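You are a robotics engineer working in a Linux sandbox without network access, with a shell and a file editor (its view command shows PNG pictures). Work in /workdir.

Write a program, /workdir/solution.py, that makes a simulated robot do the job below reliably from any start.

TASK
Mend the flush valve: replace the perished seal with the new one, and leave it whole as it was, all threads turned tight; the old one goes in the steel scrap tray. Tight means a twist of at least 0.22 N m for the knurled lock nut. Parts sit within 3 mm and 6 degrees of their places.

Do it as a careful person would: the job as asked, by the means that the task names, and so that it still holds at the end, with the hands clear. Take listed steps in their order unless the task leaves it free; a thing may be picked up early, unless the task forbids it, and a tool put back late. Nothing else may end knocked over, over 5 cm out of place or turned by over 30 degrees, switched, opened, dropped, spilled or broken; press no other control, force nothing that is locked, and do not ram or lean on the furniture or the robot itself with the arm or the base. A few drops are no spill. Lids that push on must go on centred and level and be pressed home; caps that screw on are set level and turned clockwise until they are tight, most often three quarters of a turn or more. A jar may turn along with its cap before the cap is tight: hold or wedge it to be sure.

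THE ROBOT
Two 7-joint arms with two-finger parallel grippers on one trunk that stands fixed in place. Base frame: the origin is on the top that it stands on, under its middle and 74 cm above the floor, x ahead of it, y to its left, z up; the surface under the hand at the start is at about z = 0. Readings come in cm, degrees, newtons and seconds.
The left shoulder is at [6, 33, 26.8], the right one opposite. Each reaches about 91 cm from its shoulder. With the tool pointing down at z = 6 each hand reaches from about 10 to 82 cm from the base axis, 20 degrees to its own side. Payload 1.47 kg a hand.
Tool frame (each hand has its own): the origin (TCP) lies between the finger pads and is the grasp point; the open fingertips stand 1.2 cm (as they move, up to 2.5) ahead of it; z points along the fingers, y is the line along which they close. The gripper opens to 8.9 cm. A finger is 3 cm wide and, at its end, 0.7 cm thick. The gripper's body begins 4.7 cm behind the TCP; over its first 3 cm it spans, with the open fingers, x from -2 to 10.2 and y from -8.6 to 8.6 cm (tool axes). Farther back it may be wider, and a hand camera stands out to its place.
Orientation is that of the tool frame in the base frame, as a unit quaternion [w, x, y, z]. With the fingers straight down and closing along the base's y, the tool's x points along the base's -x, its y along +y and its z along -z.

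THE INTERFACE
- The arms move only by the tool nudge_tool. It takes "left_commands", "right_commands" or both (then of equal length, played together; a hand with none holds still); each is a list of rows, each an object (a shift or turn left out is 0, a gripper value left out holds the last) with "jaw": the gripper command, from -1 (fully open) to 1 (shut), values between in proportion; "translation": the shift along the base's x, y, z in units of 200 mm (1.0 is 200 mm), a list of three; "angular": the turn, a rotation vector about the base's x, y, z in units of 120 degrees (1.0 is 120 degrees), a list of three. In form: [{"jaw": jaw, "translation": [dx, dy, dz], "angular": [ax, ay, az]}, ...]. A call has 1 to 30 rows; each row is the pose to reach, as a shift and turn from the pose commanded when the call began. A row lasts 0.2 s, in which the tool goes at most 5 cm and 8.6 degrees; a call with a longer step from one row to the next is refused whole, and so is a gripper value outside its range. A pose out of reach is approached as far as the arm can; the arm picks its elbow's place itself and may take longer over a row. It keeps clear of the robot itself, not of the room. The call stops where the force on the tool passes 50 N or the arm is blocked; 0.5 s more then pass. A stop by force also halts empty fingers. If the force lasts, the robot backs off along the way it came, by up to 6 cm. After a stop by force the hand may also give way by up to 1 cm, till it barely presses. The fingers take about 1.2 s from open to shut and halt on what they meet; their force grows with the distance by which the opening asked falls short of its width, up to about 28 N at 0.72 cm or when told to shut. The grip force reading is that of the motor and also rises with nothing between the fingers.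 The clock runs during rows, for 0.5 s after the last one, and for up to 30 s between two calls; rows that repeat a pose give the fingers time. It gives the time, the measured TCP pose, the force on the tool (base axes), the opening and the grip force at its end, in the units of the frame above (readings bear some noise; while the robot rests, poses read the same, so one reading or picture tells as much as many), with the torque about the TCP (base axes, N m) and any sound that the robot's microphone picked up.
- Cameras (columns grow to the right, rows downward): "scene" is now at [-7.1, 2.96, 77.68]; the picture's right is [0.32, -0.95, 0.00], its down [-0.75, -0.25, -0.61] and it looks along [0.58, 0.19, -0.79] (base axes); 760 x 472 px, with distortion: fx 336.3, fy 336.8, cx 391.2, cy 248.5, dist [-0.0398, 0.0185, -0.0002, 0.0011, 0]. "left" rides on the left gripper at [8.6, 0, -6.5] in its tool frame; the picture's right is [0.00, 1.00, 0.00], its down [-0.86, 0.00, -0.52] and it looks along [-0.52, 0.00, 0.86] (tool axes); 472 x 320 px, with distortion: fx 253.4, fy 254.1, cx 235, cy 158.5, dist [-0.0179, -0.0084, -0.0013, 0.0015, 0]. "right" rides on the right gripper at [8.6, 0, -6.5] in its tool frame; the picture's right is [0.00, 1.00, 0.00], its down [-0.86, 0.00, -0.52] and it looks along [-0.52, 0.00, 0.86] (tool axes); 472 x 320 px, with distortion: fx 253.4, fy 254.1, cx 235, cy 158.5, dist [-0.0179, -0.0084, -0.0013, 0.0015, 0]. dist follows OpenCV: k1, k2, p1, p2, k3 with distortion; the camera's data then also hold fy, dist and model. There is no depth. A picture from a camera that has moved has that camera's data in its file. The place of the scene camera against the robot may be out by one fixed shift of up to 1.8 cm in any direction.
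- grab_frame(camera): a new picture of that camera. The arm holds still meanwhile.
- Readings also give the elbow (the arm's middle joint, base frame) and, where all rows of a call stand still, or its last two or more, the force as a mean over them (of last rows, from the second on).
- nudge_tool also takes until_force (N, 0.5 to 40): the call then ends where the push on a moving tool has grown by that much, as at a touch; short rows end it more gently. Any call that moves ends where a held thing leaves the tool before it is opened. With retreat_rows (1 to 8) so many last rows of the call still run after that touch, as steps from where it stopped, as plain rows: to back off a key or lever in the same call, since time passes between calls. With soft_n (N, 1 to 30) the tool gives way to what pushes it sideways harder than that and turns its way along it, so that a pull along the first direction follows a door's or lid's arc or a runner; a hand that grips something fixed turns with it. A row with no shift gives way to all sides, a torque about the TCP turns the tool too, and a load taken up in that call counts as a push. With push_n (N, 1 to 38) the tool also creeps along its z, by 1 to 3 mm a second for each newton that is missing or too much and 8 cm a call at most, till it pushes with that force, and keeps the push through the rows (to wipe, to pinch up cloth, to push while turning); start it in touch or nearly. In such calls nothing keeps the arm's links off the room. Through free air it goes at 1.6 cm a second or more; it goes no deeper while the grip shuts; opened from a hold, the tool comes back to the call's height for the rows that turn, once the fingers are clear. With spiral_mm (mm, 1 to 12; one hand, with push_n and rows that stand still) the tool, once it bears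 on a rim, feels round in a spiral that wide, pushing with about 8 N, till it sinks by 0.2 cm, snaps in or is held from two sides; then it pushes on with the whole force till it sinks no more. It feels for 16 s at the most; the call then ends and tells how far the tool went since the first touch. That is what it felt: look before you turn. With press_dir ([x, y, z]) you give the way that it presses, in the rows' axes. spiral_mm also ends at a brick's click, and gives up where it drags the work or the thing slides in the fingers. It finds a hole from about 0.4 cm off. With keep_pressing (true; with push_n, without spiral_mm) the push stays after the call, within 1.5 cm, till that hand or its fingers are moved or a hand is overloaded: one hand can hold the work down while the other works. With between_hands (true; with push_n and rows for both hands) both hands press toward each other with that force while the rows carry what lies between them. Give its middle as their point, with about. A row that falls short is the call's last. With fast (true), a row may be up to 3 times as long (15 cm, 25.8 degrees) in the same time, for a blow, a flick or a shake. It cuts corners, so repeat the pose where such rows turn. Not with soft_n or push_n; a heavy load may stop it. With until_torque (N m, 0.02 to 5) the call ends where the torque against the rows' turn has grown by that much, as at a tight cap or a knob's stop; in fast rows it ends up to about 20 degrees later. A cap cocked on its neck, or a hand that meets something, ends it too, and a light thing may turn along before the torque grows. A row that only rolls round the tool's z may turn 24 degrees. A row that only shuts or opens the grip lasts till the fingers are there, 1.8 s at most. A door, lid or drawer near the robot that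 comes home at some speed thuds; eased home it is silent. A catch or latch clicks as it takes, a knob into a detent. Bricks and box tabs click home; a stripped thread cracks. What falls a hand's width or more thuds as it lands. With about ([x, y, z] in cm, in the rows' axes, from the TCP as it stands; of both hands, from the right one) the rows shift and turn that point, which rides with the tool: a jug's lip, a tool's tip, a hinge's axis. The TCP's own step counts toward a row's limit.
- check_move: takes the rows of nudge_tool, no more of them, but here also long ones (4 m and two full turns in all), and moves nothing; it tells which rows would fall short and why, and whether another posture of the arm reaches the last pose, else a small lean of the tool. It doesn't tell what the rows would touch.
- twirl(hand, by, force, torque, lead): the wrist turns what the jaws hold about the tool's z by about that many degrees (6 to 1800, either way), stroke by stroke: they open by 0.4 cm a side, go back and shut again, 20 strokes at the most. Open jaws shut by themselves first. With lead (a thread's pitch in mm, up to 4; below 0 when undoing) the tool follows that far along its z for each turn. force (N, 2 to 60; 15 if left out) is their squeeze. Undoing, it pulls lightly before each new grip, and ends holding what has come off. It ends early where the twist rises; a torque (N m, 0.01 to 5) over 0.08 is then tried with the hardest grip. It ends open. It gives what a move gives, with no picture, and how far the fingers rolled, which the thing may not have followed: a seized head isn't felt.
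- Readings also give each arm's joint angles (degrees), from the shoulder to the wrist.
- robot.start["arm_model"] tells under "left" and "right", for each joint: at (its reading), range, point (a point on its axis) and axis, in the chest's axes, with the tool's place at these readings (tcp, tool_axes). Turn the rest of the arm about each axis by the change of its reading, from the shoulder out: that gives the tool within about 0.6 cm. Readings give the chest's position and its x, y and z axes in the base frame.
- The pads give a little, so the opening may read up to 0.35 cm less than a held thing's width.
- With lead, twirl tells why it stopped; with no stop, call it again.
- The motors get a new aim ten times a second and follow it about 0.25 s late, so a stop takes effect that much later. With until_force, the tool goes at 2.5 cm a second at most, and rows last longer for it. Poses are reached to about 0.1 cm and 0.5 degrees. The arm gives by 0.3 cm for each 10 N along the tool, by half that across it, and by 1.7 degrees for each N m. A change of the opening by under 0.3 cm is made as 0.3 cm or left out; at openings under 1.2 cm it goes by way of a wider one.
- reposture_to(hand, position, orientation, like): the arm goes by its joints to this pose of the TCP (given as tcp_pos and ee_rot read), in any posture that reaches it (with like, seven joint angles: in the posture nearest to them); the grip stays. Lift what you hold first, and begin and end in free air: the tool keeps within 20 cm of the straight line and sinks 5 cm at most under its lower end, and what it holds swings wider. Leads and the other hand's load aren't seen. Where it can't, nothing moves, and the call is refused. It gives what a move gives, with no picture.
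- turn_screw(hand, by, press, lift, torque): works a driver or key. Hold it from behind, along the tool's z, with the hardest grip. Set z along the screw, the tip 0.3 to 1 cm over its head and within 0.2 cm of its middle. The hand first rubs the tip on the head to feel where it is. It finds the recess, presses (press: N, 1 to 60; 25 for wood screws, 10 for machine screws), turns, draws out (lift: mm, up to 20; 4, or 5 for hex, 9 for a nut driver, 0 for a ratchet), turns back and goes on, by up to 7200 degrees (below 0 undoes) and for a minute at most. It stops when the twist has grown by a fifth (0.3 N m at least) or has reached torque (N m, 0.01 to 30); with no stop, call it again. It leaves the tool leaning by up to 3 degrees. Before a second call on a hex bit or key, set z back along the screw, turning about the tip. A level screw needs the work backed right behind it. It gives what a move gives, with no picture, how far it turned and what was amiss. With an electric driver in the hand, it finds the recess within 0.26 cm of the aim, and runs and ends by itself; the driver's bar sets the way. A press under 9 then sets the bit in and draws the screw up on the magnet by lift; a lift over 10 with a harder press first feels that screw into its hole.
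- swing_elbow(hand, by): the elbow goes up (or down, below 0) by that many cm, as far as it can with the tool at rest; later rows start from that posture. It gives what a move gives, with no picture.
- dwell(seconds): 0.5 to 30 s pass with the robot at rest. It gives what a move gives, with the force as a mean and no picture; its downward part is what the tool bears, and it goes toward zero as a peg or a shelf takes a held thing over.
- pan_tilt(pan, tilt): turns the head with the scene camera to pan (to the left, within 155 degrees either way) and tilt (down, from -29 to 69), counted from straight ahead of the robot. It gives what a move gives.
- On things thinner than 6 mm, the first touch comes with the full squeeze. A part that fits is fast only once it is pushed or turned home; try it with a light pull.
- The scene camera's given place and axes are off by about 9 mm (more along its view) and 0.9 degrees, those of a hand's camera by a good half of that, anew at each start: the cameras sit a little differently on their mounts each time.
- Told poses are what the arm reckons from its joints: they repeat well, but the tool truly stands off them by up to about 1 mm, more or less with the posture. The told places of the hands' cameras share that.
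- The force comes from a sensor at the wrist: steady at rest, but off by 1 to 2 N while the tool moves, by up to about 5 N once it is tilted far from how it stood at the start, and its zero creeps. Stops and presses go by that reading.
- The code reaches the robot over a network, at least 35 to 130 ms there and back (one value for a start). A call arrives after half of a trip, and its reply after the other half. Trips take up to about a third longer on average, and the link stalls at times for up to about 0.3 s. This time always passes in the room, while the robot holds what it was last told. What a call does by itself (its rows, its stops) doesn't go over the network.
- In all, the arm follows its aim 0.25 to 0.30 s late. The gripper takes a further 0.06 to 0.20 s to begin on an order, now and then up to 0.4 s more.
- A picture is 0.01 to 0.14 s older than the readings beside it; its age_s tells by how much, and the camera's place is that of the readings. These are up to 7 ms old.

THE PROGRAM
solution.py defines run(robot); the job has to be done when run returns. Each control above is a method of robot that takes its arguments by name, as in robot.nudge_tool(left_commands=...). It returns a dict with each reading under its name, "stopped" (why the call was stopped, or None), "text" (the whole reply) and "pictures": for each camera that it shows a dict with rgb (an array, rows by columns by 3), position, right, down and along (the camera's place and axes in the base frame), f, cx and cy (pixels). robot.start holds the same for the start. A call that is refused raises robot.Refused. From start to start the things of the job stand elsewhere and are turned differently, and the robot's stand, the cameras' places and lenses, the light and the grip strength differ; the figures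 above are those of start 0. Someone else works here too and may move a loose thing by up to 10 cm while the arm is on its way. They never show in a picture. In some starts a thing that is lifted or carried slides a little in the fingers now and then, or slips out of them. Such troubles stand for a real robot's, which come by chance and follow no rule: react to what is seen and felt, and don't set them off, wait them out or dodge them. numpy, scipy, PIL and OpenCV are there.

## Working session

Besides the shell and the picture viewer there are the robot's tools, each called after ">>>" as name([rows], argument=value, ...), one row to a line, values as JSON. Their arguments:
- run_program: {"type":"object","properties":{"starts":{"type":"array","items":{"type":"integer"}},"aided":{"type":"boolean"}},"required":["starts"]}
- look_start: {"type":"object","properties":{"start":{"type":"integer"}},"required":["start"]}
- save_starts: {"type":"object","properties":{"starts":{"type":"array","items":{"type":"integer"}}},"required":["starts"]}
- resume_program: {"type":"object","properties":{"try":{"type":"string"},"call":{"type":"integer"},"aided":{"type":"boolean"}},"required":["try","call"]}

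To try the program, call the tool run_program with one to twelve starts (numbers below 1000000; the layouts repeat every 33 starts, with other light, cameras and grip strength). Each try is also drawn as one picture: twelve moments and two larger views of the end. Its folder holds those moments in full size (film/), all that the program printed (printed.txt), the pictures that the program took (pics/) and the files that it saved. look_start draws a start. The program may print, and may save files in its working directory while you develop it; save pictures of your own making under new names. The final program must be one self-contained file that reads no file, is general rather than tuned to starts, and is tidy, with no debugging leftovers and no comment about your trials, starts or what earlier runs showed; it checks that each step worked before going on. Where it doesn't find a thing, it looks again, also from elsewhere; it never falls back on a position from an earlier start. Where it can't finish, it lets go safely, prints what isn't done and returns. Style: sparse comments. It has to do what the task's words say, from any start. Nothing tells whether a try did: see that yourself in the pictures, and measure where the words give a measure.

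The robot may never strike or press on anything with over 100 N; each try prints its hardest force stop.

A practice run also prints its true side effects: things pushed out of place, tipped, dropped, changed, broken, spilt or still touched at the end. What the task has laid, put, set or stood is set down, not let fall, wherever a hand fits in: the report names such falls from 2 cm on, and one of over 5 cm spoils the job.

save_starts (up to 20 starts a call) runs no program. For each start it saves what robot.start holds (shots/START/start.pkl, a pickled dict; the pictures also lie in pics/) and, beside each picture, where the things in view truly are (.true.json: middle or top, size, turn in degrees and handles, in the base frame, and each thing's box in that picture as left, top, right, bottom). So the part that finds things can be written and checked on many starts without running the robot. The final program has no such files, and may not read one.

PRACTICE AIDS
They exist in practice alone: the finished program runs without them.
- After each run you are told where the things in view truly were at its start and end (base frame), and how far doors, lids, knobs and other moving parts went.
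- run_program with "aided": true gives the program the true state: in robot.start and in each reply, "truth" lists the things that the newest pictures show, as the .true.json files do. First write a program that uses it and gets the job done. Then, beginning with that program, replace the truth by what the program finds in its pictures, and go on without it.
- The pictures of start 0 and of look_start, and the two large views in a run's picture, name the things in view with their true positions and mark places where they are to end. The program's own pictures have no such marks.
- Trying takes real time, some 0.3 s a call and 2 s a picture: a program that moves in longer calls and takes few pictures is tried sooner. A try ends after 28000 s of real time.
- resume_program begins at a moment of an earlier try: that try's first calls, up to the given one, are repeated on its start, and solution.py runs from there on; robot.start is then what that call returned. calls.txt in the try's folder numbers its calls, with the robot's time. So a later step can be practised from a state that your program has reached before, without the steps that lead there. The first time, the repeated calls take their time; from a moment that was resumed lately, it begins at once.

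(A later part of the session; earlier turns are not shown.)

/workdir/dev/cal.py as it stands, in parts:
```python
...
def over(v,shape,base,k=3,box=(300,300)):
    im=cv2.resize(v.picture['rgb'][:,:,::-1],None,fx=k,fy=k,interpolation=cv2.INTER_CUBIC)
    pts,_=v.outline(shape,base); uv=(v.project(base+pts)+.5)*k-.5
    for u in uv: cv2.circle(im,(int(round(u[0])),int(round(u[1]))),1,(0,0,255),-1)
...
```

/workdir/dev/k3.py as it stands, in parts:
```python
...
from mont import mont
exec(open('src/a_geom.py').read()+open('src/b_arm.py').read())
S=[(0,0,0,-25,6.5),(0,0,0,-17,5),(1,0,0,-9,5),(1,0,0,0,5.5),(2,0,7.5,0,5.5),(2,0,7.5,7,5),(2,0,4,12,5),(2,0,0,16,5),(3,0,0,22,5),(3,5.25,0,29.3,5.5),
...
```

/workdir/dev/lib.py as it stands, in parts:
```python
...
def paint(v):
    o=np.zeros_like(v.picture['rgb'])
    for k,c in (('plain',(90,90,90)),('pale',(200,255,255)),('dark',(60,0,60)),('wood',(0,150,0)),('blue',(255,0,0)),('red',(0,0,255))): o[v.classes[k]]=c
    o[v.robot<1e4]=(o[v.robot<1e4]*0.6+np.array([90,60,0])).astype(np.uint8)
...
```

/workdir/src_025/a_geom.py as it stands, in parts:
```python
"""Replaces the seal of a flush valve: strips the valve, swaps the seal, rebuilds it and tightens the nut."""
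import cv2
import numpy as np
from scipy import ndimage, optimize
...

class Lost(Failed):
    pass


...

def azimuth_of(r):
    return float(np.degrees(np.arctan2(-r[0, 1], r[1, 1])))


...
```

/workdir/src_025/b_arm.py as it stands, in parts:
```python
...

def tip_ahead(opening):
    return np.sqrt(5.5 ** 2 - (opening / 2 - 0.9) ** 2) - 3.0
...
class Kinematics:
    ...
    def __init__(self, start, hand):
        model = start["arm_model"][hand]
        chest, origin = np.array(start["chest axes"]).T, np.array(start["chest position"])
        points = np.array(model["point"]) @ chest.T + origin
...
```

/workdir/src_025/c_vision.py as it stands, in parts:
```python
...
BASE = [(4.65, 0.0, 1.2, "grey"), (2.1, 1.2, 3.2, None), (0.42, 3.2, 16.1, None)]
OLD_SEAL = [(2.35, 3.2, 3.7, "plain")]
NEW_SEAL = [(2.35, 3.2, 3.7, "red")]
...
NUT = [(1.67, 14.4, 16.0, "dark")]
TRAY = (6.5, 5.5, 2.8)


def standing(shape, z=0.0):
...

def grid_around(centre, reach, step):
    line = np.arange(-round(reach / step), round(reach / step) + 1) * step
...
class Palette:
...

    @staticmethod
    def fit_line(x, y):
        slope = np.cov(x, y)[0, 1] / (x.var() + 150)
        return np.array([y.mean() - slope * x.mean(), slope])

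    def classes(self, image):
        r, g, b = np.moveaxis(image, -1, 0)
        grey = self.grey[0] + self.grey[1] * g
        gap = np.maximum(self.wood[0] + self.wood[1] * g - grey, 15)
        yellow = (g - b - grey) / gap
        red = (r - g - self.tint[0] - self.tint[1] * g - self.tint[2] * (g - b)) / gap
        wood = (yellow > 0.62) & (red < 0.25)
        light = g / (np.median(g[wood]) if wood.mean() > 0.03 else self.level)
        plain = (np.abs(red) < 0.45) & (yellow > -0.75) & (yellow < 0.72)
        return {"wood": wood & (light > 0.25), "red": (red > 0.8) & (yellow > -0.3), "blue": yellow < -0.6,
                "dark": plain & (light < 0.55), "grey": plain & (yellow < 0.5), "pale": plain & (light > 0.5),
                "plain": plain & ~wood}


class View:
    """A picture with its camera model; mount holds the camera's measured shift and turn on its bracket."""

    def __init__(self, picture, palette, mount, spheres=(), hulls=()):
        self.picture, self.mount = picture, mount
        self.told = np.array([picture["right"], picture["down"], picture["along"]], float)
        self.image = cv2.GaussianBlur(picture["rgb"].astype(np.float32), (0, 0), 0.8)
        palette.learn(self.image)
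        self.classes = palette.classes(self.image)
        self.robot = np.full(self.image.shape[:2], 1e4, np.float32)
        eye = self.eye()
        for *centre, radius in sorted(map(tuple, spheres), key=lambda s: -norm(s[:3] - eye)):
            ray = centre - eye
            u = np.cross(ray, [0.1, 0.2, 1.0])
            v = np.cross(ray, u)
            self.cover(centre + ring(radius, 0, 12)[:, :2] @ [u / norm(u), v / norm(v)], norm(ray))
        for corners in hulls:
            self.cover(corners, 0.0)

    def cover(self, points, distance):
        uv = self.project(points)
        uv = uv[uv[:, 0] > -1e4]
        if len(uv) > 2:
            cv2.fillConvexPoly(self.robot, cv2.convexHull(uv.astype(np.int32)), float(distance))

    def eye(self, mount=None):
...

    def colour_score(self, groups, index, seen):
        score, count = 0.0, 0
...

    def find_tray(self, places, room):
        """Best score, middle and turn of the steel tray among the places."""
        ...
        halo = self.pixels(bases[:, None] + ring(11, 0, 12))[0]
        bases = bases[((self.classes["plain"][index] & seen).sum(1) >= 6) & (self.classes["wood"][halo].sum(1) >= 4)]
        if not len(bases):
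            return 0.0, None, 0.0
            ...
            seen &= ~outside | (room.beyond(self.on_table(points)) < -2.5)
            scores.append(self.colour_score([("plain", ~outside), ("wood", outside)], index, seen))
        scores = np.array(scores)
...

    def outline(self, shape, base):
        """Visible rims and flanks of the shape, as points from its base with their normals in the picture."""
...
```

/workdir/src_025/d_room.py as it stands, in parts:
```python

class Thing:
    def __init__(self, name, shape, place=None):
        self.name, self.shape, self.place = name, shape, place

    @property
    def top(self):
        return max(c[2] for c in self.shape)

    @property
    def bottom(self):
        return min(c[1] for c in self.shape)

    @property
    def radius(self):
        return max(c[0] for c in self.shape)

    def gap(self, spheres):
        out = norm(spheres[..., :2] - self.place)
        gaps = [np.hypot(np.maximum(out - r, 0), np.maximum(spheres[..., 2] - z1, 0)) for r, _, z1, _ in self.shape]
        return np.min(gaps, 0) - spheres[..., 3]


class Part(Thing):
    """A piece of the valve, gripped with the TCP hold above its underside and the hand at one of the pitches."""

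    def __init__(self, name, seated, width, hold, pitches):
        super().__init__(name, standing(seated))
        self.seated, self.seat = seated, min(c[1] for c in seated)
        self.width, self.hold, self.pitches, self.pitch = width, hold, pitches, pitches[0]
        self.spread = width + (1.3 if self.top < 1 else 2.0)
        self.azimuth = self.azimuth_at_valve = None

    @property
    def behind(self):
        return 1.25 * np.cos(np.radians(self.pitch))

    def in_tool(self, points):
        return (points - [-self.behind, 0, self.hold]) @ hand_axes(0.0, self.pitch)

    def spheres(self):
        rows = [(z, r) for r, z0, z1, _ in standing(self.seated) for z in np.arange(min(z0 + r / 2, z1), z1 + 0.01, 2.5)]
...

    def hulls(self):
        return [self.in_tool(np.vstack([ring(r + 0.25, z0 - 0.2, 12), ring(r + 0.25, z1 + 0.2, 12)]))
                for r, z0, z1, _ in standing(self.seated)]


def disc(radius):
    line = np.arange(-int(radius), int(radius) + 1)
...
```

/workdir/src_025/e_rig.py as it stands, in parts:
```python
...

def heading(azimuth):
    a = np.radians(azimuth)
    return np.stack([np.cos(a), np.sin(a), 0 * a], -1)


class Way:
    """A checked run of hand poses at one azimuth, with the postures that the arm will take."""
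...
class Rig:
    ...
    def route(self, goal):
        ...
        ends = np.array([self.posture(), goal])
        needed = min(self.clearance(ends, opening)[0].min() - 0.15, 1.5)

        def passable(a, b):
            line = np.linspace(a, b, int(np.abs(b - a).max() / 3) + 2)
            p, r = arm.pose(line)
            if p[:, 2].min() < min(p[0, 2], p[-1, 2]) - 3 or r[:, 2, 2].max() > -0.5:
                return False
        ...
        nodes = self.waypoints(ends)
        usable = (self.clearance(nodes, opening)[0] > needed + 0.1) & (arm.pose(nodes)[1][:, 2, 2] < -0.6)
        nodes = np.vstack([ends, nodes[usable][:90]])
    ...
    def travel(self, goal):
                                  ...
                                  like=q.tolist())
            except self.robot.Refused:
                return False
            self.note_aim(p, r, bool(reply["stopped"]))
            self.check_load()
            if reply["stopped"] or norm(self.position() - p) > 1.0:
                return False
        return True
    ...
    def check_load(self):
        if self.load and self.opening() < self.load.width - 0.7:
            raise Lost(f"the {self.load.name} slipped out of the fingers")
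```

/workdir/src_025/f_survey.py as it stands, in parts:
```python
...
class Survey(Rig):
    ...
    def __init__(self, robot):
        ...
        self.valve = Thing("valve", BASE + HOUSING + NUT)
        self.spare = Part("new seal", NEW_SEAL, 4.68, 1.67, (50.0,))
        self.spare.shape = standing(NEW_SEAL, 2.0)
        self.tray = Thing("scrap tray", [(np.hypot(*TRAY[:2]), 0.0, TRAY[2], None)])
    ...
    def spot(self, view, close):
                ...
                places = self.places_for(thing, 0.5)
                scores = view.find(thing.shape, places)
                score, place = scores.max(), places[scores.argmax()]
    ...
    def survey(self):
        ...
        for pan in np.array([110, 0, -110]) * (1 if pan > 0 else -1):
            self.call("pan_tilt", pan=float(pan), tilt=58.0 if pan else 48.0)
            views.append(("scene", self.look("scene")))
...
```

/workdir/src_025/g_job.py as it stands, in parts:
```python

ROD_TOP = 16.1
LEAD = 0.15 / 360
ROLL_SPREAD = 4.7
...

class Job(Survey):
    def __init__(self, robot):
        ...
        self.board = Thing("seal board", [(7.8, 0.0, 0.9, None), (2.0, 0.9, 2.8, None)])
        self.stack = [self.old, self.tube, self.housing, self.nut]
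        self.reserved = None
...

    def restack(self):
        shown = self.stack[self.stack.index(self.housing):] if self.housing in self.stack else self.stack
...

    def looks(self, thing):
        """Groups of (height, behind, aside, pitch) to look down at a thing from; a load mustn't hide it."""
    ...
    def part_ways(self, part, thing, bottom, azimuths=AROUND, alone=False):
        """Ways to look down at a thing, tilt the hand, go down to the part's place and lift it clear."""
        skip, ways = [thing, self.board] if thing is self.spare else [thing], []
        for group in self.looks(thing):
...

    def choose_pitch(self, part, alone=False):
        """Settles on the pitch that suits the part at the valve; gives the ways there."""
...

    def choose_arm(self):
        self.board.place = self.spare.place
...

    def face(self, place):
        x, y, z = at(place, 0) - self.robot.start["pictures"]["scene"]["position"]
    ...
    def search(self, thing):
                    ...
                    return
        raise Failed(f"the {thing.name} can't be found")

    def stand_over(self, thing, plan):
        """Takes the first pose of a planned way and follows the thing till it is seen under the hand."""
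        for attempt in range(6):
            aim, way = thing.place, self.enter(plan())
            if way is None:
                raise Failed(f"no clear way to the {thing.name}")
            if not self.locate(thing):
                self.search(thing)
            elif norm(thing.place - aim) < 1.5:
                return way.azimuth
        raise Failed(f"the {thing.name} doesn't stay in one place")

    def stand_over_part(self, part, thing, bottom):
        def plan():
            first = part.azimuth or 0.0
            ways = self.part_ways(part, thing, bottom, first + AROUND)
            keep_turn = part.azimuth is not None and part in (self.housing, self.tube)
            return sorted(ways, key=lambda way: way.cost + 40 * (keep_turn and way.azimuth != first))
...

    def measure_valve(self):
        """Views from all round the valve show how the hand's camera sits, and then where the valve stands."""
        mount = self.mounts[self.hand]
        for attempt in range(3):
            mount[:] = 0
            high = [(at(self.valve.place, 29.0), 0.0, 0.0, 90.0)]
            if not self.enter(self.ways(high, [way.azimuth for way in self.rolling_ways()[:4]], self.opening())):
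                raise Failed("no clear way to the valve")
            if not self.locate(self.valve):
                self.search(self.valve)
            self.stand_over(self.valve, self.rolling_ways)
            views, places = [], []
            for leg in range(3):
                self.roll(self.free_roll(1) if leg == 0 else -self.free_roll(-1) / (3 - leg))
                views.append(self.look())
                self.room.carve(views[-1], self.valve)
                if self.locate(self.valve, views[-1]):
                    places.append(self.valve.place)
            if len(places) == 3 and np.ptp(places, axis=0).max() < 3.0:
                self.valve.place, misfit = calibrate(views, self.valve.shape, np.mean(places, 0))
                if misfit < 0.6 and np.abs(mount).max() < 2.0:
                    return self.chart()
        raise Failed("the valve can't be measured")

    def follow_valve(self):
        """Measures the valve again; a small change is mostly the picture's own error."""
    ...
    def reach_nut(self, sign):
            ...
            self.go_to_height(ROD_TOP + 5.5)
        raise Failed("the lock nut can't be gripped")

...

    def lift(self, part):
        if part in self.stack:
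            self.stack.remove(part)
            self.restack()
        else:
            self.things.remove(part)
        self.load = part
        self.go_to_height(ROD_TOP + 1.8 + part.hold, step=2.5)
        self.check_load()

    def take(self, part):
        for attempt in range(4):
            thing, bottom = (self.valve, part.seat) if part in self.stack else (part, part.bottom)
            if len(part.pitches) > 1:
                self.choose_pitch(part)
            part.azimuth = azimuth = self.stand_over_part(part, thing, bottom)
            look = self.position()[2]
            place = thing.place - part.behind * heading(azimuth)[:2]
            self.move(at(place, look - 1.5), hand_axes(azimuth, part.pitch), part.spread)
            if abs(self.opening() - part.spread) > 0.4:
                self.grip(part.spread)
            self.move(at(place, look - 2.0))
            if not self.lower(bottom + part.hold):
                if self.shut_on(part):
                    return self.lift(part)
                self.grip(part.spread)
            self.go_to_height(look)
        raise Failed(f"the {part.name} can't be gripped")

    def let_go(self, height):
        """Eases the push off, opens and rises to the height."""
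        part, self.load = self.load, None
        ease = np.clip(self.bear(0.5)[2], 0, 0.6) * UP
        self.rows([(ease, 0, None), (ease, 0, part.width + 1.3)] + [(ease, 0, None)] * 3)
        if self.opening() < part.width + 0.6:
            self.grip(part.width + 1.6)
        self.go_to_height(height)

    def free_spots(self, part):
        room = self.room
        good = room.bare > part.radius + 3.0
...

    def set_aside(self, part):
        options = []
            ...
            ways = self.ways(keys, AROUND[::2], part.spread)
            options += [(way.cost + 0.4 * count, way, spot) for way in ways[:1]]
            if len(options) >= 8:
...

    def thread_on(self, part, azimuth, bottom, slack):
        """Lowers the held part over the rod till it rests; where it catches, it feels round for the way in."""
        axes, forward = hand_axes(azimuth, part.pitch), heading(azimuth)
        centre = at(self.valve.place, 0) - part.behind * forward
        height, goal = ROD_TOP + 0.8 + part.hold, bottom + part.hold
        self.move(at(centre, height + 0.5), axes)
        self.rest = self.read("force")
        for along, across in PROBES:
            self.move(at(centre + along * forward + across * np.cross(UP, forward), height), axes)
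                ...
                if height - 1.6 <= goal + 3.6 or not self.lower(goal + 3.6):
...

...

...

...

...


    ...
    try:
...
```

View /tmp/a.png

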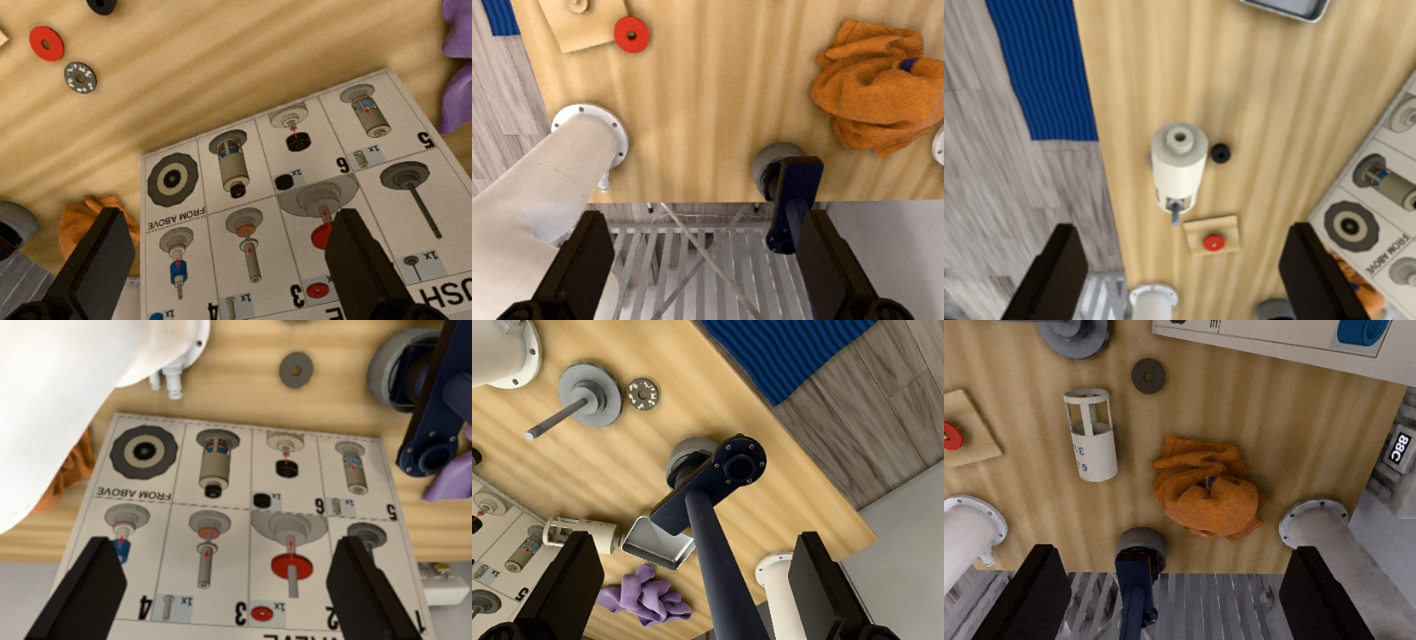

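```bash
cd /workdir; python3 - <<'E'
import re
p='src/a_geom.py'; s=open(p).read()
s=s.replace('''def azimuth_of(r):''','''def heading(azimuth):
    a = np.radians(azimuth)
    return np.stack([np.cos(a), np.sin(a), 0 * a], -1)


def azimuth_of(r):''')
s=s.rstrip('\n')+'''


def poses_at(places, z=0.0, lean=(0.0, 0.0)):
    """A round part's pose is a point and a lean, which is a turn about a level axis."""
    places = np.asarray(places)[..., :2]
    return np.concatenate([places, np.broadcast_to([z, *lean], places.shape[:-1] + (3,))], -1)


def lean_axes(poses):
    return turn(poses[..., [3, 4, 4]] * [1, 1, 0])


def posed(poses, points):
    return poses[..., None, :3] + points @ np.swapaxes(lean_axes(poses), -1, -2)
'''
open(p,'w').write(s)
p='src/e_rig.py'; s=open(p).read()
s=s.replace('''def heading(azimuth):
    a = np.radians(azimuth)
    return np.stack([np.cos(a), np.sin(a), 0 * a], -1)


''','')
open(p,'w').write(s)

p='src/c_vision.py'; s=open(p).read()
a=s.index('        return {"wood": wood &'); b=s.index('class View:')
s=s[:a]+'''        return {"wood": wood & (light > 0.25), "warm": (yellow > 0.36) & (red < 0.3) & (light > 0.25),
                "red": (red > 0.8) & (yellow > -0.3), "blue": yellow < -0.6,
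                "dark": plain & (light < np.where(yellow < 0.1, 0.85, 0.55)), "grey": plain & (yellow < 0.5),
                "pale": plain & (light > 0.5), "steel": (np.abs(red) < 0.45) & (yellow > -0.95) & (yellow < 0.3)}


'''+s[b:]
s=s.replace('OLD_SEAL = [(2.35, 3.2, 3.7, "plain")]','OLD_SEAL = [(2.35, 3.2, 3.7, "grey")]')
s=s.replace('''        self.robot = np.full(self.image.shape[:2], 1e4, np.float32)
''','''        self.robot = np.full(self.image.shape[:2], 1e4, np.float32)
        self.backdrop = np.zeros(self.image.shape[:2], np.uint8)
''')
s=s.replace('''            self.cover(centre + ring(radius, 0, 12)[:, :2] @ [u / norm(u), v / norm(v)], norm(ray))
        for corners in hulls:
            self.cover(corners, 0.0)

    def cover(self, points, distance):
        uv = self.project(points)
        uv = uv[uv[:, 0] > -1e4]
        if len(uv) > 2:
            cv2.fillConvexPoly(self.robot, cv2.convexHull(uv.astype(np.int32)), float(distance))
''','''            self.cover(self.robot, centre + ring(radius, 0, 12)[:, :2] @ [u / norm(u), v / norm(v)], norm(ray))
        for corners in hulls:
            self.cover(self.robot, corners, 0.0)

    def cover(self, mask, points, value):
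        uv = self.project(points)
        uv = uv[uv[:, 0] > -1e4]
        if len(uv) > 2:
            cv2.fillConvexPoly(mask, cv2.convexHull(uv.astype(np.int32)), float(value))

    def expect(self, things):
        for thing in things:
            for corners in hulls_of(thing.shape):
                self.cover(self.backdrop, at(thing.place, 0) + corners, 1)
''')
s=s.replace('''def grid_around(''','''def hulls_of(shape):
    return [np.vstack([ring(r + 0.25, z0 - 0.2, 12), ring(r + 0.25, z1 + 0.2, 12)]) for r, z0, z1, _ in shape]


def grid_around(''')
a=s.index('    def colour_score('); b=s.index('    def find_tray(')
s=s[:a]+'''    @staticmethod
    def colour_score(groups, seen):
        score, count = 0.0, 0
        for member, matches in groups:
            counted = member & seen
            total = member.sum(-1)
            doubt = 0.25 * (total - counted.sum(-1))
            share = ((matches & counted).sum(-1) + 0.3 * doubt) / (counted.sum(-1) + doubt + 1e-6)
            score, count = score + np.log(share + 0.02) * (total > 2), count + (total > 2)
        return np.exp(score / np.maximum(count, 1))

    def find(self, shape, poses):
        """Score from 0 to 1 for the shape in each pose, by its colours and the table around it."""
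        eye, scores = self.eye(), np.zeros(len(poses))
        r, z0, z1, key = max((c for c in shape if c[3] and c[0] > 1.5), key=lambda c: c[2])
        own = self.classes[key]
        clear = np.where(self.backdrop, ~own, self.classes["wood" if key == "pale" else "warm"])
        index, seen = self.pixels(posed(poses, ring(0.7 * r, (z0 + z1) / 2, 8)))
        chosen = np.flatnonzero((own[index] & seen).sum(1) >= 3)
        if len(chosen):
            halo = posed(poses[chosen], ring(max(c[0] for c in shape) + 1.5, shape[0][1], 8))
            chosen = chosen[clear[self.pixels(halo)[0]].sum(1) >= 2]
        if not len(chosen):
            return scores
        margin = max(0.8, 3.5 * np.median(norm(poses[chosen, :3] - eye)) / self.picture["f"])
        pattern = []
        for r, z0, z1, colour in shape:
            if colour:
                pattern += [ring(0.55 * r, z1, 8), ring(0.8 * r, z1, 16), ring(r + margin, z0, 16), ring(r + 2, z0, 12)]
                pattern += [ring(k, h, 10) for h in np.arange(z1, z0, -2.0) for k in (0.7 * r, r + margin)]
                pattern += [ring(0.7 * r, z1 + margin, 8), ring(0.7 * r, z0 - margin, 8)]
        pattern = np.vstack(pattern)
        for part in np.array_split(chosen, len(chosen) // 2000 + 1):
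            origin = (eye - poses[part, :3])[:, None] @ lean_axes(poses[part])
            label = cast(shape, origin, pattern - origin)[1]
            outside = cast(shape, origin, pattern - origin, -0.6 * margin)[1] < 0
            index, seen = self.pixels(posed(poses[part], pattern))
            seen &= ~outside | ((self.robot[index] >= 1e4) & ~(own[index] & (self.backdrop[index] > 0)))
            groups = [(np.isin(label, [i for i, c in enumerate(shape) if c[3] == colour]), self.classes[colour][index])
                      for colour in {c[3] for c in shape if c[3]}]
            scores[part] = self.colour_score(groups + [(outside, clear[index])], seen)
        return scores

'''+s[b:]
s=s.replace('''        bases = bases[((self.classes["plain"][index] & seen).sum(1) >= 6) & (self.classes["wood"][halo].sum(1) >= 4)]
''','''        steel, table = self.classes["steel"], self.classes["warm"]
        bases = bases[((steel[index] & seen).sum(1) >= 6) & (table[halo].sum(1) >= 4)]
''')
s=s.replace('''self.colour_score([("plain", ~outside), ("wood", outside)], index, seen)''','''self.colour_score([(~outside, steel[index]), (outside, table[index])], seen)''')
a=s.index('    def outline(self, shape, base):')
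s=s[:a]+'''    def outline(self, shape, pose):
        """Visible rims and flanks of the shape, as points in its own axes with their normals in the picture."""
        eye = (self.eye() - pose[:3]) @ lean_axes(pose)
        points, tangents = [], []
        for r, z0, z1, colour in shape:
            for z in (z0, z1):
                if not any(c[0] == r and z in c[1:3] and c[1:3] != (z0, z1) for c in shape):
                    points.append(ring(r, z, 16 + int(16 * r)))
                    tangents.append(np.cross(UP, points[-1]) / r)
            for side in (-1, 1):
                a = np.arctan2(eye[1], eye[0]) + side * np.arccos(min(1, r / norm(eye[:2])))
                points.append(np.array([at([r * np.cos(a), r * np.sin(a)], z) for z in np.arange(z0 + 0.2, z1, 0.4)]))
                tangents.append(np.tile(UP, (len(points[-1]), 1)))
        points, tangents = np.vstack(points), np.vstack(tangents)
        keep = (cast(shape, eye, points - eye, 0.02)[0] > 1) & self.pixels(posed(pose, points))[1]
        points, tangents = points[keep], tangents[keep]
        along = self.project(posed(pose, points + 0.05 * tangents)) - self.project(posed(pose, points))
        return points, along[:, ::-1] * [1, -1] / (norm(along)[:, None] + 1e-9)

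    def contrast(self, uv, normals):
        if not uv.size:
            return np.zeros(uv.shape[:-1])
        ahead, behind = (cv2.remap(self.image, (uv + k * normals).astype(np.float32), None, cv2.INTER_LINEAR,
                                   borderMode=cv2.BORDER_REPLICATE) for k in (0.8, -0.8))
        step = ahead - behind
        mean = step.mean(-1, keepdims=True)
        return norm(mean + 2.5 * (step - mean)) / ((ahead + behind).mean(-1) / 2 + 60)

    def sharpness(self, shape, poses):
        """Score from 0 to 1 for how well the outline lies on edges, at poses close to each other."""
        points, normals = self.outline(shape, poses[len(poses) // 2])
        contrast = self.contrast(self.project(posed(poses, points)), normals)
        return np.tanh(contrast / 0.15).sum(1) / max(len(points), 20)

    def snap(self, shape, pose, reach):
        trials = poses_at(grid_around(pose, reach, 0.08), pose[2], pose[3:])
        return trials[self.sharpness(shape, trials).argmax()]

    def edges(self, shape, pose, reach):
        """Outline points with the nearest strong edge of each, and a weight."""
        points, normals = self.outline(shape, pose)
        uv, shifts = self.project(posed(pose, points)), np.arange(-reach, reach + 0.01, 0.2)
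        contrast = self.contrast(uv[:, None] + shifts[:, None] * normals[:, None], normals[:, None])
        peak = (contrast * (1 - 0.3 * (shifts / reach) ** 2)).argmax(1)
        weight = np.tanh(contrast.max(1) / 0.12) * (peak > 0) * (peak < len(shifts) - 1)
        return points, uv + shifts[peak, None] * normals, normals, weight


def fit_edges(views, shape, pose, free, reaches, guesses=None):
    """Fits the outline to one camera's views; free picks what may change among the pose's and the mount's numbers."""
    mount = views[0].mount
    values = np.concatenate([pose, mount])
    for reach in reaches:
        found = [v.edges(shape, guess, reach) for v, guess in zip(views, guesses or [pose] * len(views))]

        def misfit(x):
            values[free] = x
            gaps = np.concatenate([w * ((v.project(posed(values[:5], points), values[5:]) - uv) * normals).sum(1)
                                   for v, (points, uv, normals, w) in zip(views, found)])
            return np.concatenate([gaps / (1 + gaps ** 2 / 0.5) ** 0.25, 3.0 * values[5:], 0.01 * (values[:5] - pose)])

        values[free] = optimize.least_squares(misfit, values[free], max_nfev=20, x_scale="jac").x
        pose, mount[:], guesses = values[:5].copy(), values[5:], None
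    return pose, float(np.mean([v.sharpness(shape, pose[None]) for v in views]))


def calibrate(views, shape, place):
    """Fits the camera's mount and the shape's place; tries several beginnings, since rims lie close together."""
    mount, fits = views[0].mount, []
    for down in (0.0, -0.6, 0.6):
        mount[:] = 0, down, 0, 0, 0, 0
        guesses = [v.snap(shape, poses_at(place), 1.8) for v in views]
        pose, score = fit_edges(views, shape, poses_at(place), [0, 1, 5, 6, 7, 8, 9, 10], (6, 4, 2.5, 2, 1.5), guesses)
        fits.append((score, pose[:2], mount.copy()))
    score, place, mount[:] = max(fits, key=lambda fit: fit[0])
    return place, score
'''
open(p,'w').write(s)
p='src/d_room.py'; s=open(p).read()
a=s.index('    def hulls(self):'); b=s.index('def disc(')
s=s[:a]+'''    def hulls(self):
        return [self.in_tool(corners) for corners in hulls_of(standing(self.seated))]


'''+s[b:]
open(p,'w').write(s)
p='src/f_survey.py'; s=open(p).read()
s=s.replace("view.find(thing.shape, places)","view.find(thing.shape, poses_at(places))")
open(p,'w').write(s)
E
sed -i "s/(('plain',(90,90,90)),('pale'/(('warm',(0,90,0)),('grey',(90,90,90)),('pale'/" dev/lib.py
python3 - <<'E'
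p='/workdir/dev/cal.py'; s=open(p).read()
s=s.replace("pts,_=v.outline(shape,base); uv=(v.project(base+pts)+.5)*k-.5","base=np.r_[base,0,0][:5]; pts,_=v.outline(shape,base); uv=(v.project(posed(base,pts))+.5)*k-.5")
open(p,'w').write(s)
E
cat > dev/ev1.py <<'E'
exec(open('/workdir/dev/cal.py').read())
from multiprocessing import Pool
def one(f):
    C,E=dataset(f); views=[c['view'] for c in C][-4:]
    place,q=calibrate(views,C[-1]['shape'],np.mean([c['loc'] for c in C[-3:]],0)); out=[]
    for e in E:
        v=e['view']; P=poses_at(grid_around(e['true']+[.13,.21],13,.4)); sc=v.find(e['shape'],P); far=norm(P[:,:2]-e['true'])>2.5
        p0=P[sc.argmax()]; p1=v.snap(e['shape'],p0,1.0); p2,q2=fit_edges([v],e['shape'],p1,[0,1],(3,2)); p3,_=fit_edges([v],e['shape'],p1,[0,1],(5,3))
        H=np.array([heading(e['az'])[:2],heading(e['az']+90)[:2]])
        k=e['k']+('.rg' if 'regrip' in e['name'] else '.fit' if 'refit.stand' in e['name'] else '')
        out.append((f[5:],e['n'],k,sc[~far].max(),sc[far].max(),q2,[H@(p[:2]-e['true']) for p in (p0,p1,p2,p3)]))
    return f,q,place-C[-1]['true'],views[0].mount,out
R=Pool(2).map(one,RUNS)
for r in R: print(r[0][5:],round(r[1],2),r[2],r[3])
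O=[o for r in R for o in r[4]]; pickle.dump(O,open('/tmp/ev1.pkl','wb'))
for k in sorted({o[2] for o in O}):
    X=[o for o in O if o[2]==k]; e=np.array([o[6] for o in X])
    print(k.ljust(9),len(X),'score min %.2f false max %.2f sharp min %.2f'%(min(o[3] for o in X),max(o[4] for o in X),min(o[5] for o in X)),'rms',np.sqrt((e**2).sum(-1).mean(0)),'max',norm(e).max(0),'bias',e[:,2].mean(0))
E
export OMP_NUM_THREADS=1 OPENBLAS_NUM_THREADS=1; time python3 dev/ev1.py
```

```text
025_start1 0.9 [0.06 0.05] [-0.04  0.04  0.05  0.2   0.25  0.15]
025_start10 0.9 [-0.01  0.01] [ 0.08 -0.25 -0.82  0.93 -0.31 -0.19]
025_start11 0.9 [-0.09  0.04] [ 0.11  0.11  0.8   0.92 -0.12 -0.04]
025_start12 0.88 [-0.02  0.04] [-0.17 -0.18 -0.05  0.67 -0.35 -0.22]
025_start15 0.91 [0.05 0.06] [-0.02 -0.35  0.37  0.35 -0.56 -0.36]
025_start16 0.91 [-0.03  0.01] [ 0.48  0.52 -0.92  0.15 -0.45 -0.16]
025_start3 0.89 [-0.05 -0.01] [ 0.34 -0.23  0.29  0.91 -0.35 -0.12]
025_start4 0.9 [-0.02  0.02] [ 0.55 -0.2  -0.53  0.6  -0.23 -0.02]
025_start5 0.9 [-0.09 -0.01] [-0.06 -0.02  0.12  0.11  0.37  0.21]
025_start6 0.89 [-0.09 -0.04] [ 0.49 -0.66  0.6   0.4  -0.17 -0.05]
025_start8 0.91 [0.07 0.09] [ 0.24 -0.36  0.69  0.3   0.26  0.2 ]
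025_start9 0.93 [-0.09 -0.03] [-0.15 -0.58 -0.17  0.53 -0.13 -0.12]
024_start0 0.9 [0.09 0.03] [ 0.24 -0.   -0.29  0.59 -0.08 -0.02]
024_start2 0.87 [-0.05  0.1 ] [-0.14 -0.57 -0.29  0.52  0.07  0.  ]
024_start7 0.9 [0.06 0.1 ] [ 0.52 -0.18 -0.67  0.54 -0.02  0.06]
024_start13 0.92 [0.12 0.07] [ 0.73  0.   -1.17  0.68 -0.16  0.04]
024_start15 0.9 [0.05 0.06] [-0.02 -0.37  0.38  0.34 -0.57 -0.32]
024_start5 0.9 [-0.09 -0.  ] [-0.07 -0.03  0.12  0.11  0.37  0.22]
023_start17 0.88 [0.03 0.02] [-0.53 -0.41  0.17  0.24  0.05 -0.06]
base      145 score min 0.82 false max 0.95 sharp min 0.77 rms [0.33 0.1  0.1  0.1 ] max [1.02 0.23 0.25 0.26] bias [-0.02 -0.02]
base.fit  45 score min 0.75 false max 0.94 sharp min 0.66 rms [0.44 0.15 0.13 0.13] max [1.2  0.29 0.29 0.31] bias [ 0.02 -0.03]
base.rg   54 score min 0.90 false max 0.75 sharp min 0.73 rms [0.34 0.12 0.1  0.1 ] max [1.09 0.22 0.2  0.2 ] bias [ 0.03 -0.  ]
hous      15 score min 1.00 false max 0.96 sharp min 0.73 rms [0.36 0.08 0.09 0.09] max [0.7  0.13 0.14 0.14] bias [-0.01 -0.02]
new       16 score min 1.00 false max 0.69 sharp min 0.97 rms [0.29 0.09 0.09 0.09] max [0.6  0.2  0.19 0.19] bias [-0.01 -0.01]
nut       15 score min 0.99 false max 0.91 sharp min 0.96 rms [0.27 0.09 0.08 0.09] max [0.33 0.16 0.14 0.14] bias [-0.01 -0.02]
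tube      15 score min 0.91 false max 0.74 sharp min 0.95 rms [0.28 0.11 0.08 0.08] max [0.34 0.18 0.14 0.14] bias [-0.   -0.04]
real	0m54.504s
user	1m38.667s
sys	0m3.373s
```

```bash
cd /workdir; cat > /tmp/r.py <<'E'
exec(open('/workdir/dev/cal.py').read())
O=pickle.load(open('/tmp/ev1.pkl','rb')); O.sort(key=lambda o:o[3]-o[4]); ims=[]
for o in O[:10]: print(o[:3],np.round(o[3:6],2))
low=sorted(O,key=lambda o:o[3])[:2]
for o in O[:4]+low:
    C,E=dataset('runs/'+o[0]); e=[e for e in E if e['n']==o[1]][0]; v=e['view']
    P=poses_at(grid_around(e['true']+[.13,.21],13,.4)); sc=v.find(e['shape'],P); far=norm(P[:,:2]-e['true'])>2.5
    p=P[far][sc[far].argmax()]; im=v.picture['rgb'][:,:,::-1].copy()
    for u in v.project(posed(p,v.outline(e['shape'],p)[0])): cv2.circle(im,(int(u[0]),int(u[1])),1,(0,0,255),-1)
    ims.append(np.vstack([im[:260,80:390],paint(v)[:260,80:390]])); print(o[:3],np.round(o[3:6],2),p[:2]-e['true'])
cv2.imwrite('/tmp/a.png',np.hstack(ims))
E
python3 /tmp/r.py
```

```text
('025_start3', 200, 'hous') [1.01 0.96 0.78]
('025_start4', 210, 'hous') [1.01 0.96 0.77]
('025_start9', 154, 'hous') [1.   0.93 0.8 ]
('024_start7', 217, 'hous') [1.01 0.94 0.77]
('024_start7', 162, 'base') [1.02 0.95 0.87]
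('025_start15', 204, 'hous') [1.   0.93 0.79]
('024_start2', 159, 'hous') [1.01 0.94 0.78]
('025_start12', 167, 'hous') [1.01 0.93 0.76]
('024_start7', 187, 'base.fit') [1.02 0.94 0.78]
('025_start6', 192, 'hous') [1.02 0.93 0.79]
('025_start3', 200, 'hous') [1.01 0.96 0.78] [ 1.33 -2.19]
('025_start4', 210, 'hous') [1.01 0.96 0.77] [-12.27  -0.99]
('025_start9', 154, 'hous') [1.   0.93 0.8 ] [-1.47  2.21]
('024_start7', 217, 'hous') [1.01 0.94 0.77] [1.33 2.21]
('025_start16', 169, 'base.fit') [0.75 0.42 0.93] [-1.07  2.61]
('025_start12', 174, 'base.fit') [0.78 0.43 0.93] [0.53 2.61]
```

View /tmp/a.png

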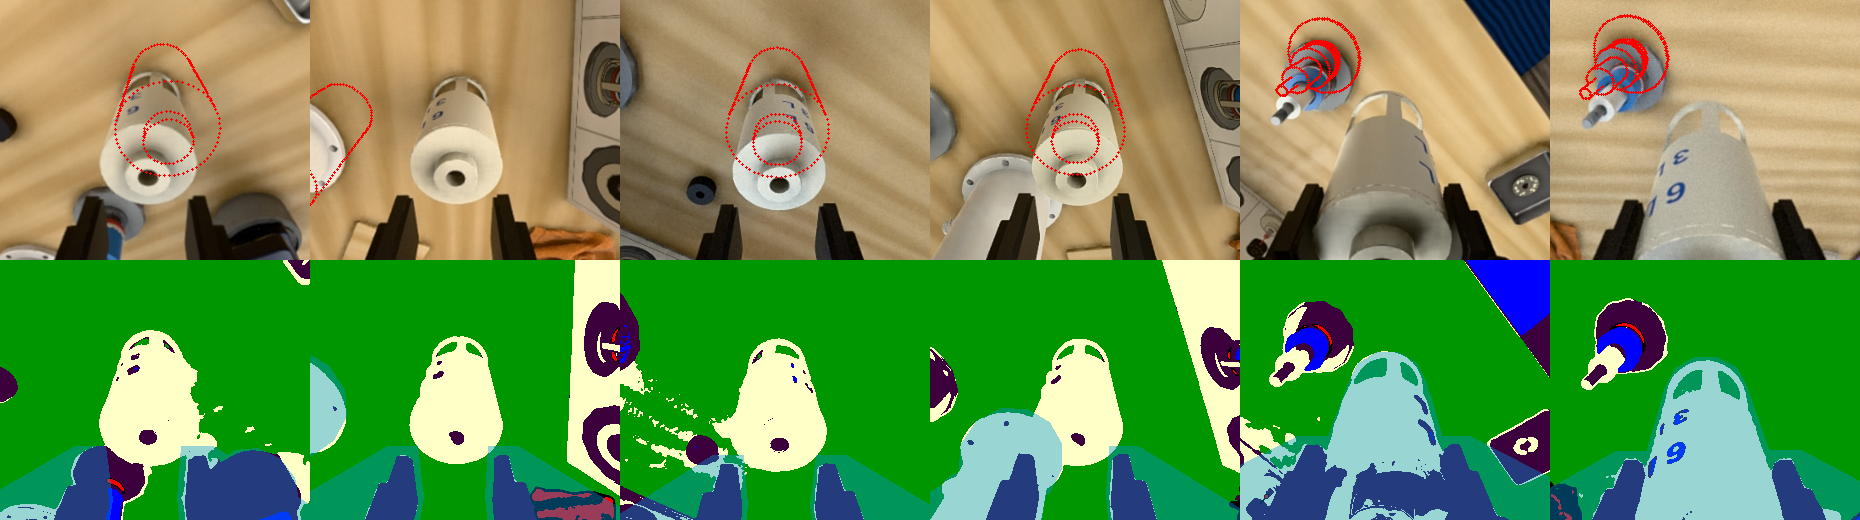

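```bash
cd /workdir; git -C . status >/dev/null 2>&1; mv src/g_job.py src/h_job.py; python3 - <<'E'
p='src/a_geom.py'; s=open(p).read()
s=s.replace('''class Lost(Failed):
    pass
''','''class Setback(Failed):
    """A failure after which the part in hand or in work is taken afresh."""
''')
open(p,'w').write(s)

p='src/c_vision.py'; s=open(p).read()
s=s.replace('''TRAY = (6.5, 5.5, 2.8)
''','''TRAY = (6.5, 5.5, 2.8)
ROD_TOP, PEG_SEAT = 16.1, 2.0
''')
s=s.replace('''def fit_edges(''','''def peaks(poses, scores, least, count):
    found = []
    while len(found) < count and len(poses) and scores.max() > least:
        found.append(poses[scores.argmax()])
        scores = scores * (norm((poses - found[-1]) * [1, 1, 1, 0.05, 0.05]) > 3.5)
    return found


def likeness(views, shape, poses):
    scores = np.ones(len(poses))
    for view in views:
        scores[scores > 0] *= view.find(shape, poses[scores > 0]) ** (1 / len(views))
    return scores


def fit_colours(views, shape, pose, random):
    spread = np.diag([1.0, 1.0, 1.0, 200.0, 200.0])
    for count in range(6):
        poses = random.multivariate_normal(pose, spread, 250)
        best = poses[np.argsort(-likeness(views, shape, poses))[:25]]
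        pose, spread = best.mean(0), 0.3 * spread + np.cov(best.T)
    return pose


def fit_edges(''')
s=s.replace('''        eye, scores = self.eye(), np.zeros(len(poses))
        r, z0''','''        eye, scores = self.eye(), np.zeros(len(poses))
        if not len(poses):
            return scores
        r, z0''')
open(p,'w').write(s)

p='src/d_room.py'; s=open(p).read()
a=s.index('class Thing:'); b=s.index('    def in_tool(')
s=s[:a]+'''class Thing:
    def __init__(self, name, shape, place=None):
        self.name, self.shape, self.place = name, shape, place
        self.just_found = False

    @property
    def top(self):
        return max(c[2] for c in self.shape)

    @property
    def bottom(self):
        return min(c[1] for c in self.shape)

    @property
    def radius(self):
        return max(c[0] for c in self.shape)

    def gap(self, spheres):
        """Room between the spheres and the thing, leaving out its flat foot."""
        out, gaps = norm(spheres[..., :2] - self.place), np.full(spheres.shape[:-1], 100.0)
        for r, _, z1, _ in self.shape:
            if z1 > 1.3:
                gaps = np.minimum(gaps, np.hypot(np.maximum(out - r, 0), np.maximum(spheres[..., 2] - z1, 0)))
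        return gaps - spheres[..., 3]


class Part(Thing):
    """A piece of the valve; the pads take it at the height middle, with the hand at one of the pitches."""

    def __init__(self, name, seated, width, middle, pitches):
        super().__init__(name, standing(seated))
        self.seated, self.seat, self.length = seated, min(c[1] for c in seated), self.top
        self.width, self.middle, self.pitches = width, middle, pitches
        self.thin = self.length < 1
        self.spread = width + (1.3 if self.thin else 2.0)
        self.azimuth = self.azimuth_at_valve = None
        self.guises = [standing(seated, -self.length / 2)]
        self.grasp(pitches[0])

    def grasp(self, pitch, flush=False):
        """Sets the TCP hold above the underside and behind the axis; flush fingers end level with the underside."""
        sine, cosine = np.sin(np.radians(pitch)), np.cos(np.radians(pitch))
        self.pitch, self.flush = pitch, flush
        self.hold, self.behind = self.middle + 1.25 * sine, 1.25 * cosine
        if flush:
            tip, corner = tip_ahead(self.width), FINGER_CORNER * np.clip(4 * cosine, -1, 1)
            self.hold, self.behind = tip * sine + corner * cosine, tip * cosine - corner * sine

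'''+s[b:]
open(p,'w').write(s)

p='src/b_arm.py'; s=open(p).read()
s=s.replace('''def tip_ahead(''','''FINGER_CORNER = 1.5


def tip_ahead(''',1).replace('''float)


FINGER_CORNER''','''float)
FINGER_CORNER''')
open(p,'w').write(s)

p='src/e_rig.py'; s=open(p).read()
s=s.replace('''        needed = min(self.clearance(ends, opening)[0].min() - 0.15, 1.5)
''','''        needed = min(self.clearance(ends, opening)[0].min() - 0.15, 1.5)
        flattest = max(arm.pose(ends)[1][:, 2, 2].max() + 0.15, -0.5)
''')
s=s.replace("r[:, 2, 2].max() > -0.5:","r[:, 2, 2].max() > flattest:")
s=s.replace("(arm.pose(nodes)[1][:, 2, 2] < -0.6)","(arm.pose(nodes)[1][:, 2, 2] < flattest - 0.1)")
s=s.replace('''            except self.robot.Refused:
                return False
''','''            except self.robot.Refused:
                if np.abs(q - start).max() < 20:
                    return False
                route[:0] = [(start + q) / 2, q]
                continue
''')
s=s.replace('''            raise Lost(f"the {self.load.name} slipped out of the fingers")''','''            part, self.load = self.load, None
            part.place = self.position()[:2]
            raise Setback(f"the {part.name} slipped out of the fingers")''')
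open(p,'w').write(s)

p='src/f_survey.py'; s=open(p).read()
s=s.replace('''Part("new seal", NEW_SEAL, 4.68, 1.67, (50.0,))
        self.spare.shape = standing(NEW_SEAL, 2.0)''','''Part("new seal", NEW_SEAL, 4.68, 0.71, (50.0,))
        self.spare.shape = standing(NEW_SEAL, PEG_SEAT)
        self.board = Thing("seal board", [(7.8, 0.0, 0.9, None), (2.0, 0.9, 2.8, None)])''')
open(p,'w').write(s)
E
cat > src/g_seek.py <<'E'


class Seeker(Survey):
    """Measures things from close by, and looks for those that have been moved or have fallen."""

    def open_places(self, thing, centre, reach, step):
        places = grid_around(centre, reach, step)
        free = (self.room.beyond(places) < 1) & (self.room.gap(poses_at(places)[:, :4]) > -1.5)
        taken = [(foot[:2], foot[3] + 1) for foot in self.footings()]
        taken += [(t.place, min(t.radius, 2.9) + 1) for t in self.things if t not in (thing, self.board, self.tray)]
        for place, radius in taken:
            free &= norm(places - place) > radius
        return places[free]

    def others(self, thing):
        return [t for t in self.things if t is not thing and t is not self.board]

    def locate(self, thing, view=None, reach=13.0):
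        """Looks for a standing thing around its last known place and measures where it stands."""
        view = view or self.look()
        if thing is self.tray:
            score, place, yaw = view.find_tray(self.open_places(thing, thing.place, reach, 0.6), self.room)
            if score > 0.7:
                thing.place, self.tray_yaw = place, yaw
            return score > 0.7
        view.expect(self.others(thing))
        poses = poses_at(self.open_places(thing, thing.place, reach, 0.4))
        best = 0.55
        for pose in peaks(poses, view.find(thing.shape, poses), 0.6, 3):
            pose, sharpness = fit_edges([view], thing.shape, view.snap(thing.shape, pose, 1.2), [0, 1], (3, 2))
            score = sharpness * view.find(thing.shape, pose[None])[0]
            if score > best:
                best, thing.place = score, pose[:2]
        return best > 0.55

    def face(self, place):
        x, y, z = at(place, 0) - self.robot.start["pictures"]["scene"]["position"]
        tilt = np.degrees(np.arctan2(-z, np.hypot(x, y)))
        self.call("pan_tilt", pan=float(np.clip(np.degrees(np.arctan2(y, x)), -150, 150)), tilt=float(min(tilt, 68)))

    def scout(self, near, count):
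        """Yields views of the table from high up, first those that show most around the place."""
        points = poses_at(self.open_places(None, near, 50, 3.0))[:, :3]
        points = np.vstack([points, at(near, 0) + ring(2, 8, 8)])
        weights = np.exp(-norm(points[:, :2] - near) / 9)
        postures = self.high_postures(102.0, AROUND[::3])
        for attempt in range(count):
            for option in sorted(self.lookouts(postures, points, weights), key=lambda o: -o[0])[:8]:
                postures = postures[np.abs(postures - option[3]).max(1) > 1]
                if self.travel(option[3]):
                    view = self.look()
                    weights[view.pixels(points[:, None] + ring(4, 2, 6))[1].all(1)] *= 0.08
                    yield view
                    break

    def close_views(self, place, top):
        views, azimuths = [], AROUND[::2]
        for count in range(2):
            for above, behind, pitch in ((9, 0, 90), (18, 0, 90), (12, 6, 65), (20, 12, 60)):
                way = self.enter(self.ways([(at(place, top + above), behind, 0.0, pitch)], azimuths, self.opening()))
                if way:
                    views.append(self.look())
                    azimuths = azimuths[np.abs(wrap(azimuths - way.azimuth)) > (80 if pitch == 90 else 50)]
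                    break
        return views

    def search(self, thing):
        for view in self.scout(thing.place, 6):
            if self.locate(thing, view, 24.0):
                thing.just_found = True
                return
        raise Setback(f"the {thing.name} can't be found")

    def resting_poses(self, part, centre, reach):
        """Standing or lying on the table, or caught on the rod."""
        half, places = part.length / 2, self.open_places(part, centre, reach, 0.6 if part.length < 2 else 1.0)
        poses = [poses_at(places, half)]
        if not part.thin:
            poses += [poses_at(places, part.radius, 90 * heading(a)[:2]) for a in range(0, 360, 30 if half < 1 else 20)]
        if part.seated is not OLD_SEAL and norm(self.valve.place - centre) < reach:
            poses += [poses_at([self.valve.place], z + half) for z in np.arange(part.seat, ROD_TOP + 0.5, 0.5)]
            if half > 1:
                poses.append(poses_at(self.valve.place, 12) + self.random.uniform(-1, 1, (8000, 5)) * [8, 8, 8, 70, 70])
        return np.vstack(poses)

    def fit_part(self, part, views, centre):
        """The pose of the part's middle that best explains the views: (score, pose, number of its guise)."""
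        poses, fits = self.resting_poses(part, centre, 10.0), [(0.0, None, 0)]
        for pose in peaks(poses, likeness(views, part.guises[0], poses), 0.5, 3):
            for number, shape in enumerate(part.guises):
                pose = fit_colours(views, shape, pose, self.random) if len(views) > 1 else pose
                fit, sharpness = fit_edges(views, shape, pose, [0, 1, 2, 3, 4][:5 if len(views) > 1 else 2], (6, 4, 2))
                fits.append((sharpness * likeness(views, shape, fit[None])[0], fit, number))
        return max(fits, key=lambda fit: fit[0])

    def hunt(self, part):
        """Looks for a part that may stand, lie or lean anywhere; gives its pose and guise, or None."""
        dismissed = []
        for view in self.scout(part.place, 8):
            view.expect(self.others(part))
            poses = self.resting_poses(part, part.place, 45.0)
            poses = poses[view.pixels(poses[:, :3])[1]]
            for guess in peaks(poses, view.find(part.guises[0], poses), 0.72, 2):
                if sum(norm(guess[:2] - place) < 3.5 for place in dismissed) > 1:
                    continue
                size = np.hypot(part.radius, part.length / 2)
                self.things.append(Thing(part.name, [(size, 0.0, max(guess[2] + size, part.length), None)], guess[:2]))
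                views = self.close_views(guess, self.things[-1].top)
                self.things.pop()
                for close in views:
                    close.expect(self.others(part))
                score, pose, guise = self.fit_part(part, views, guess[:2]) if views else (0, None, 0)
                if score > 0.6:
                    return pose, guise
                dismissed.append(guess[:2])
        return None
E
python3 - <<'E'
p='/workdir/src/h_job.py'; s=open(p).read()
def cut(a,b,new):
    global s
    i=s.index(a); k=s.index(b,i) if b else len(s); s=s[:i]+new+s[k:]
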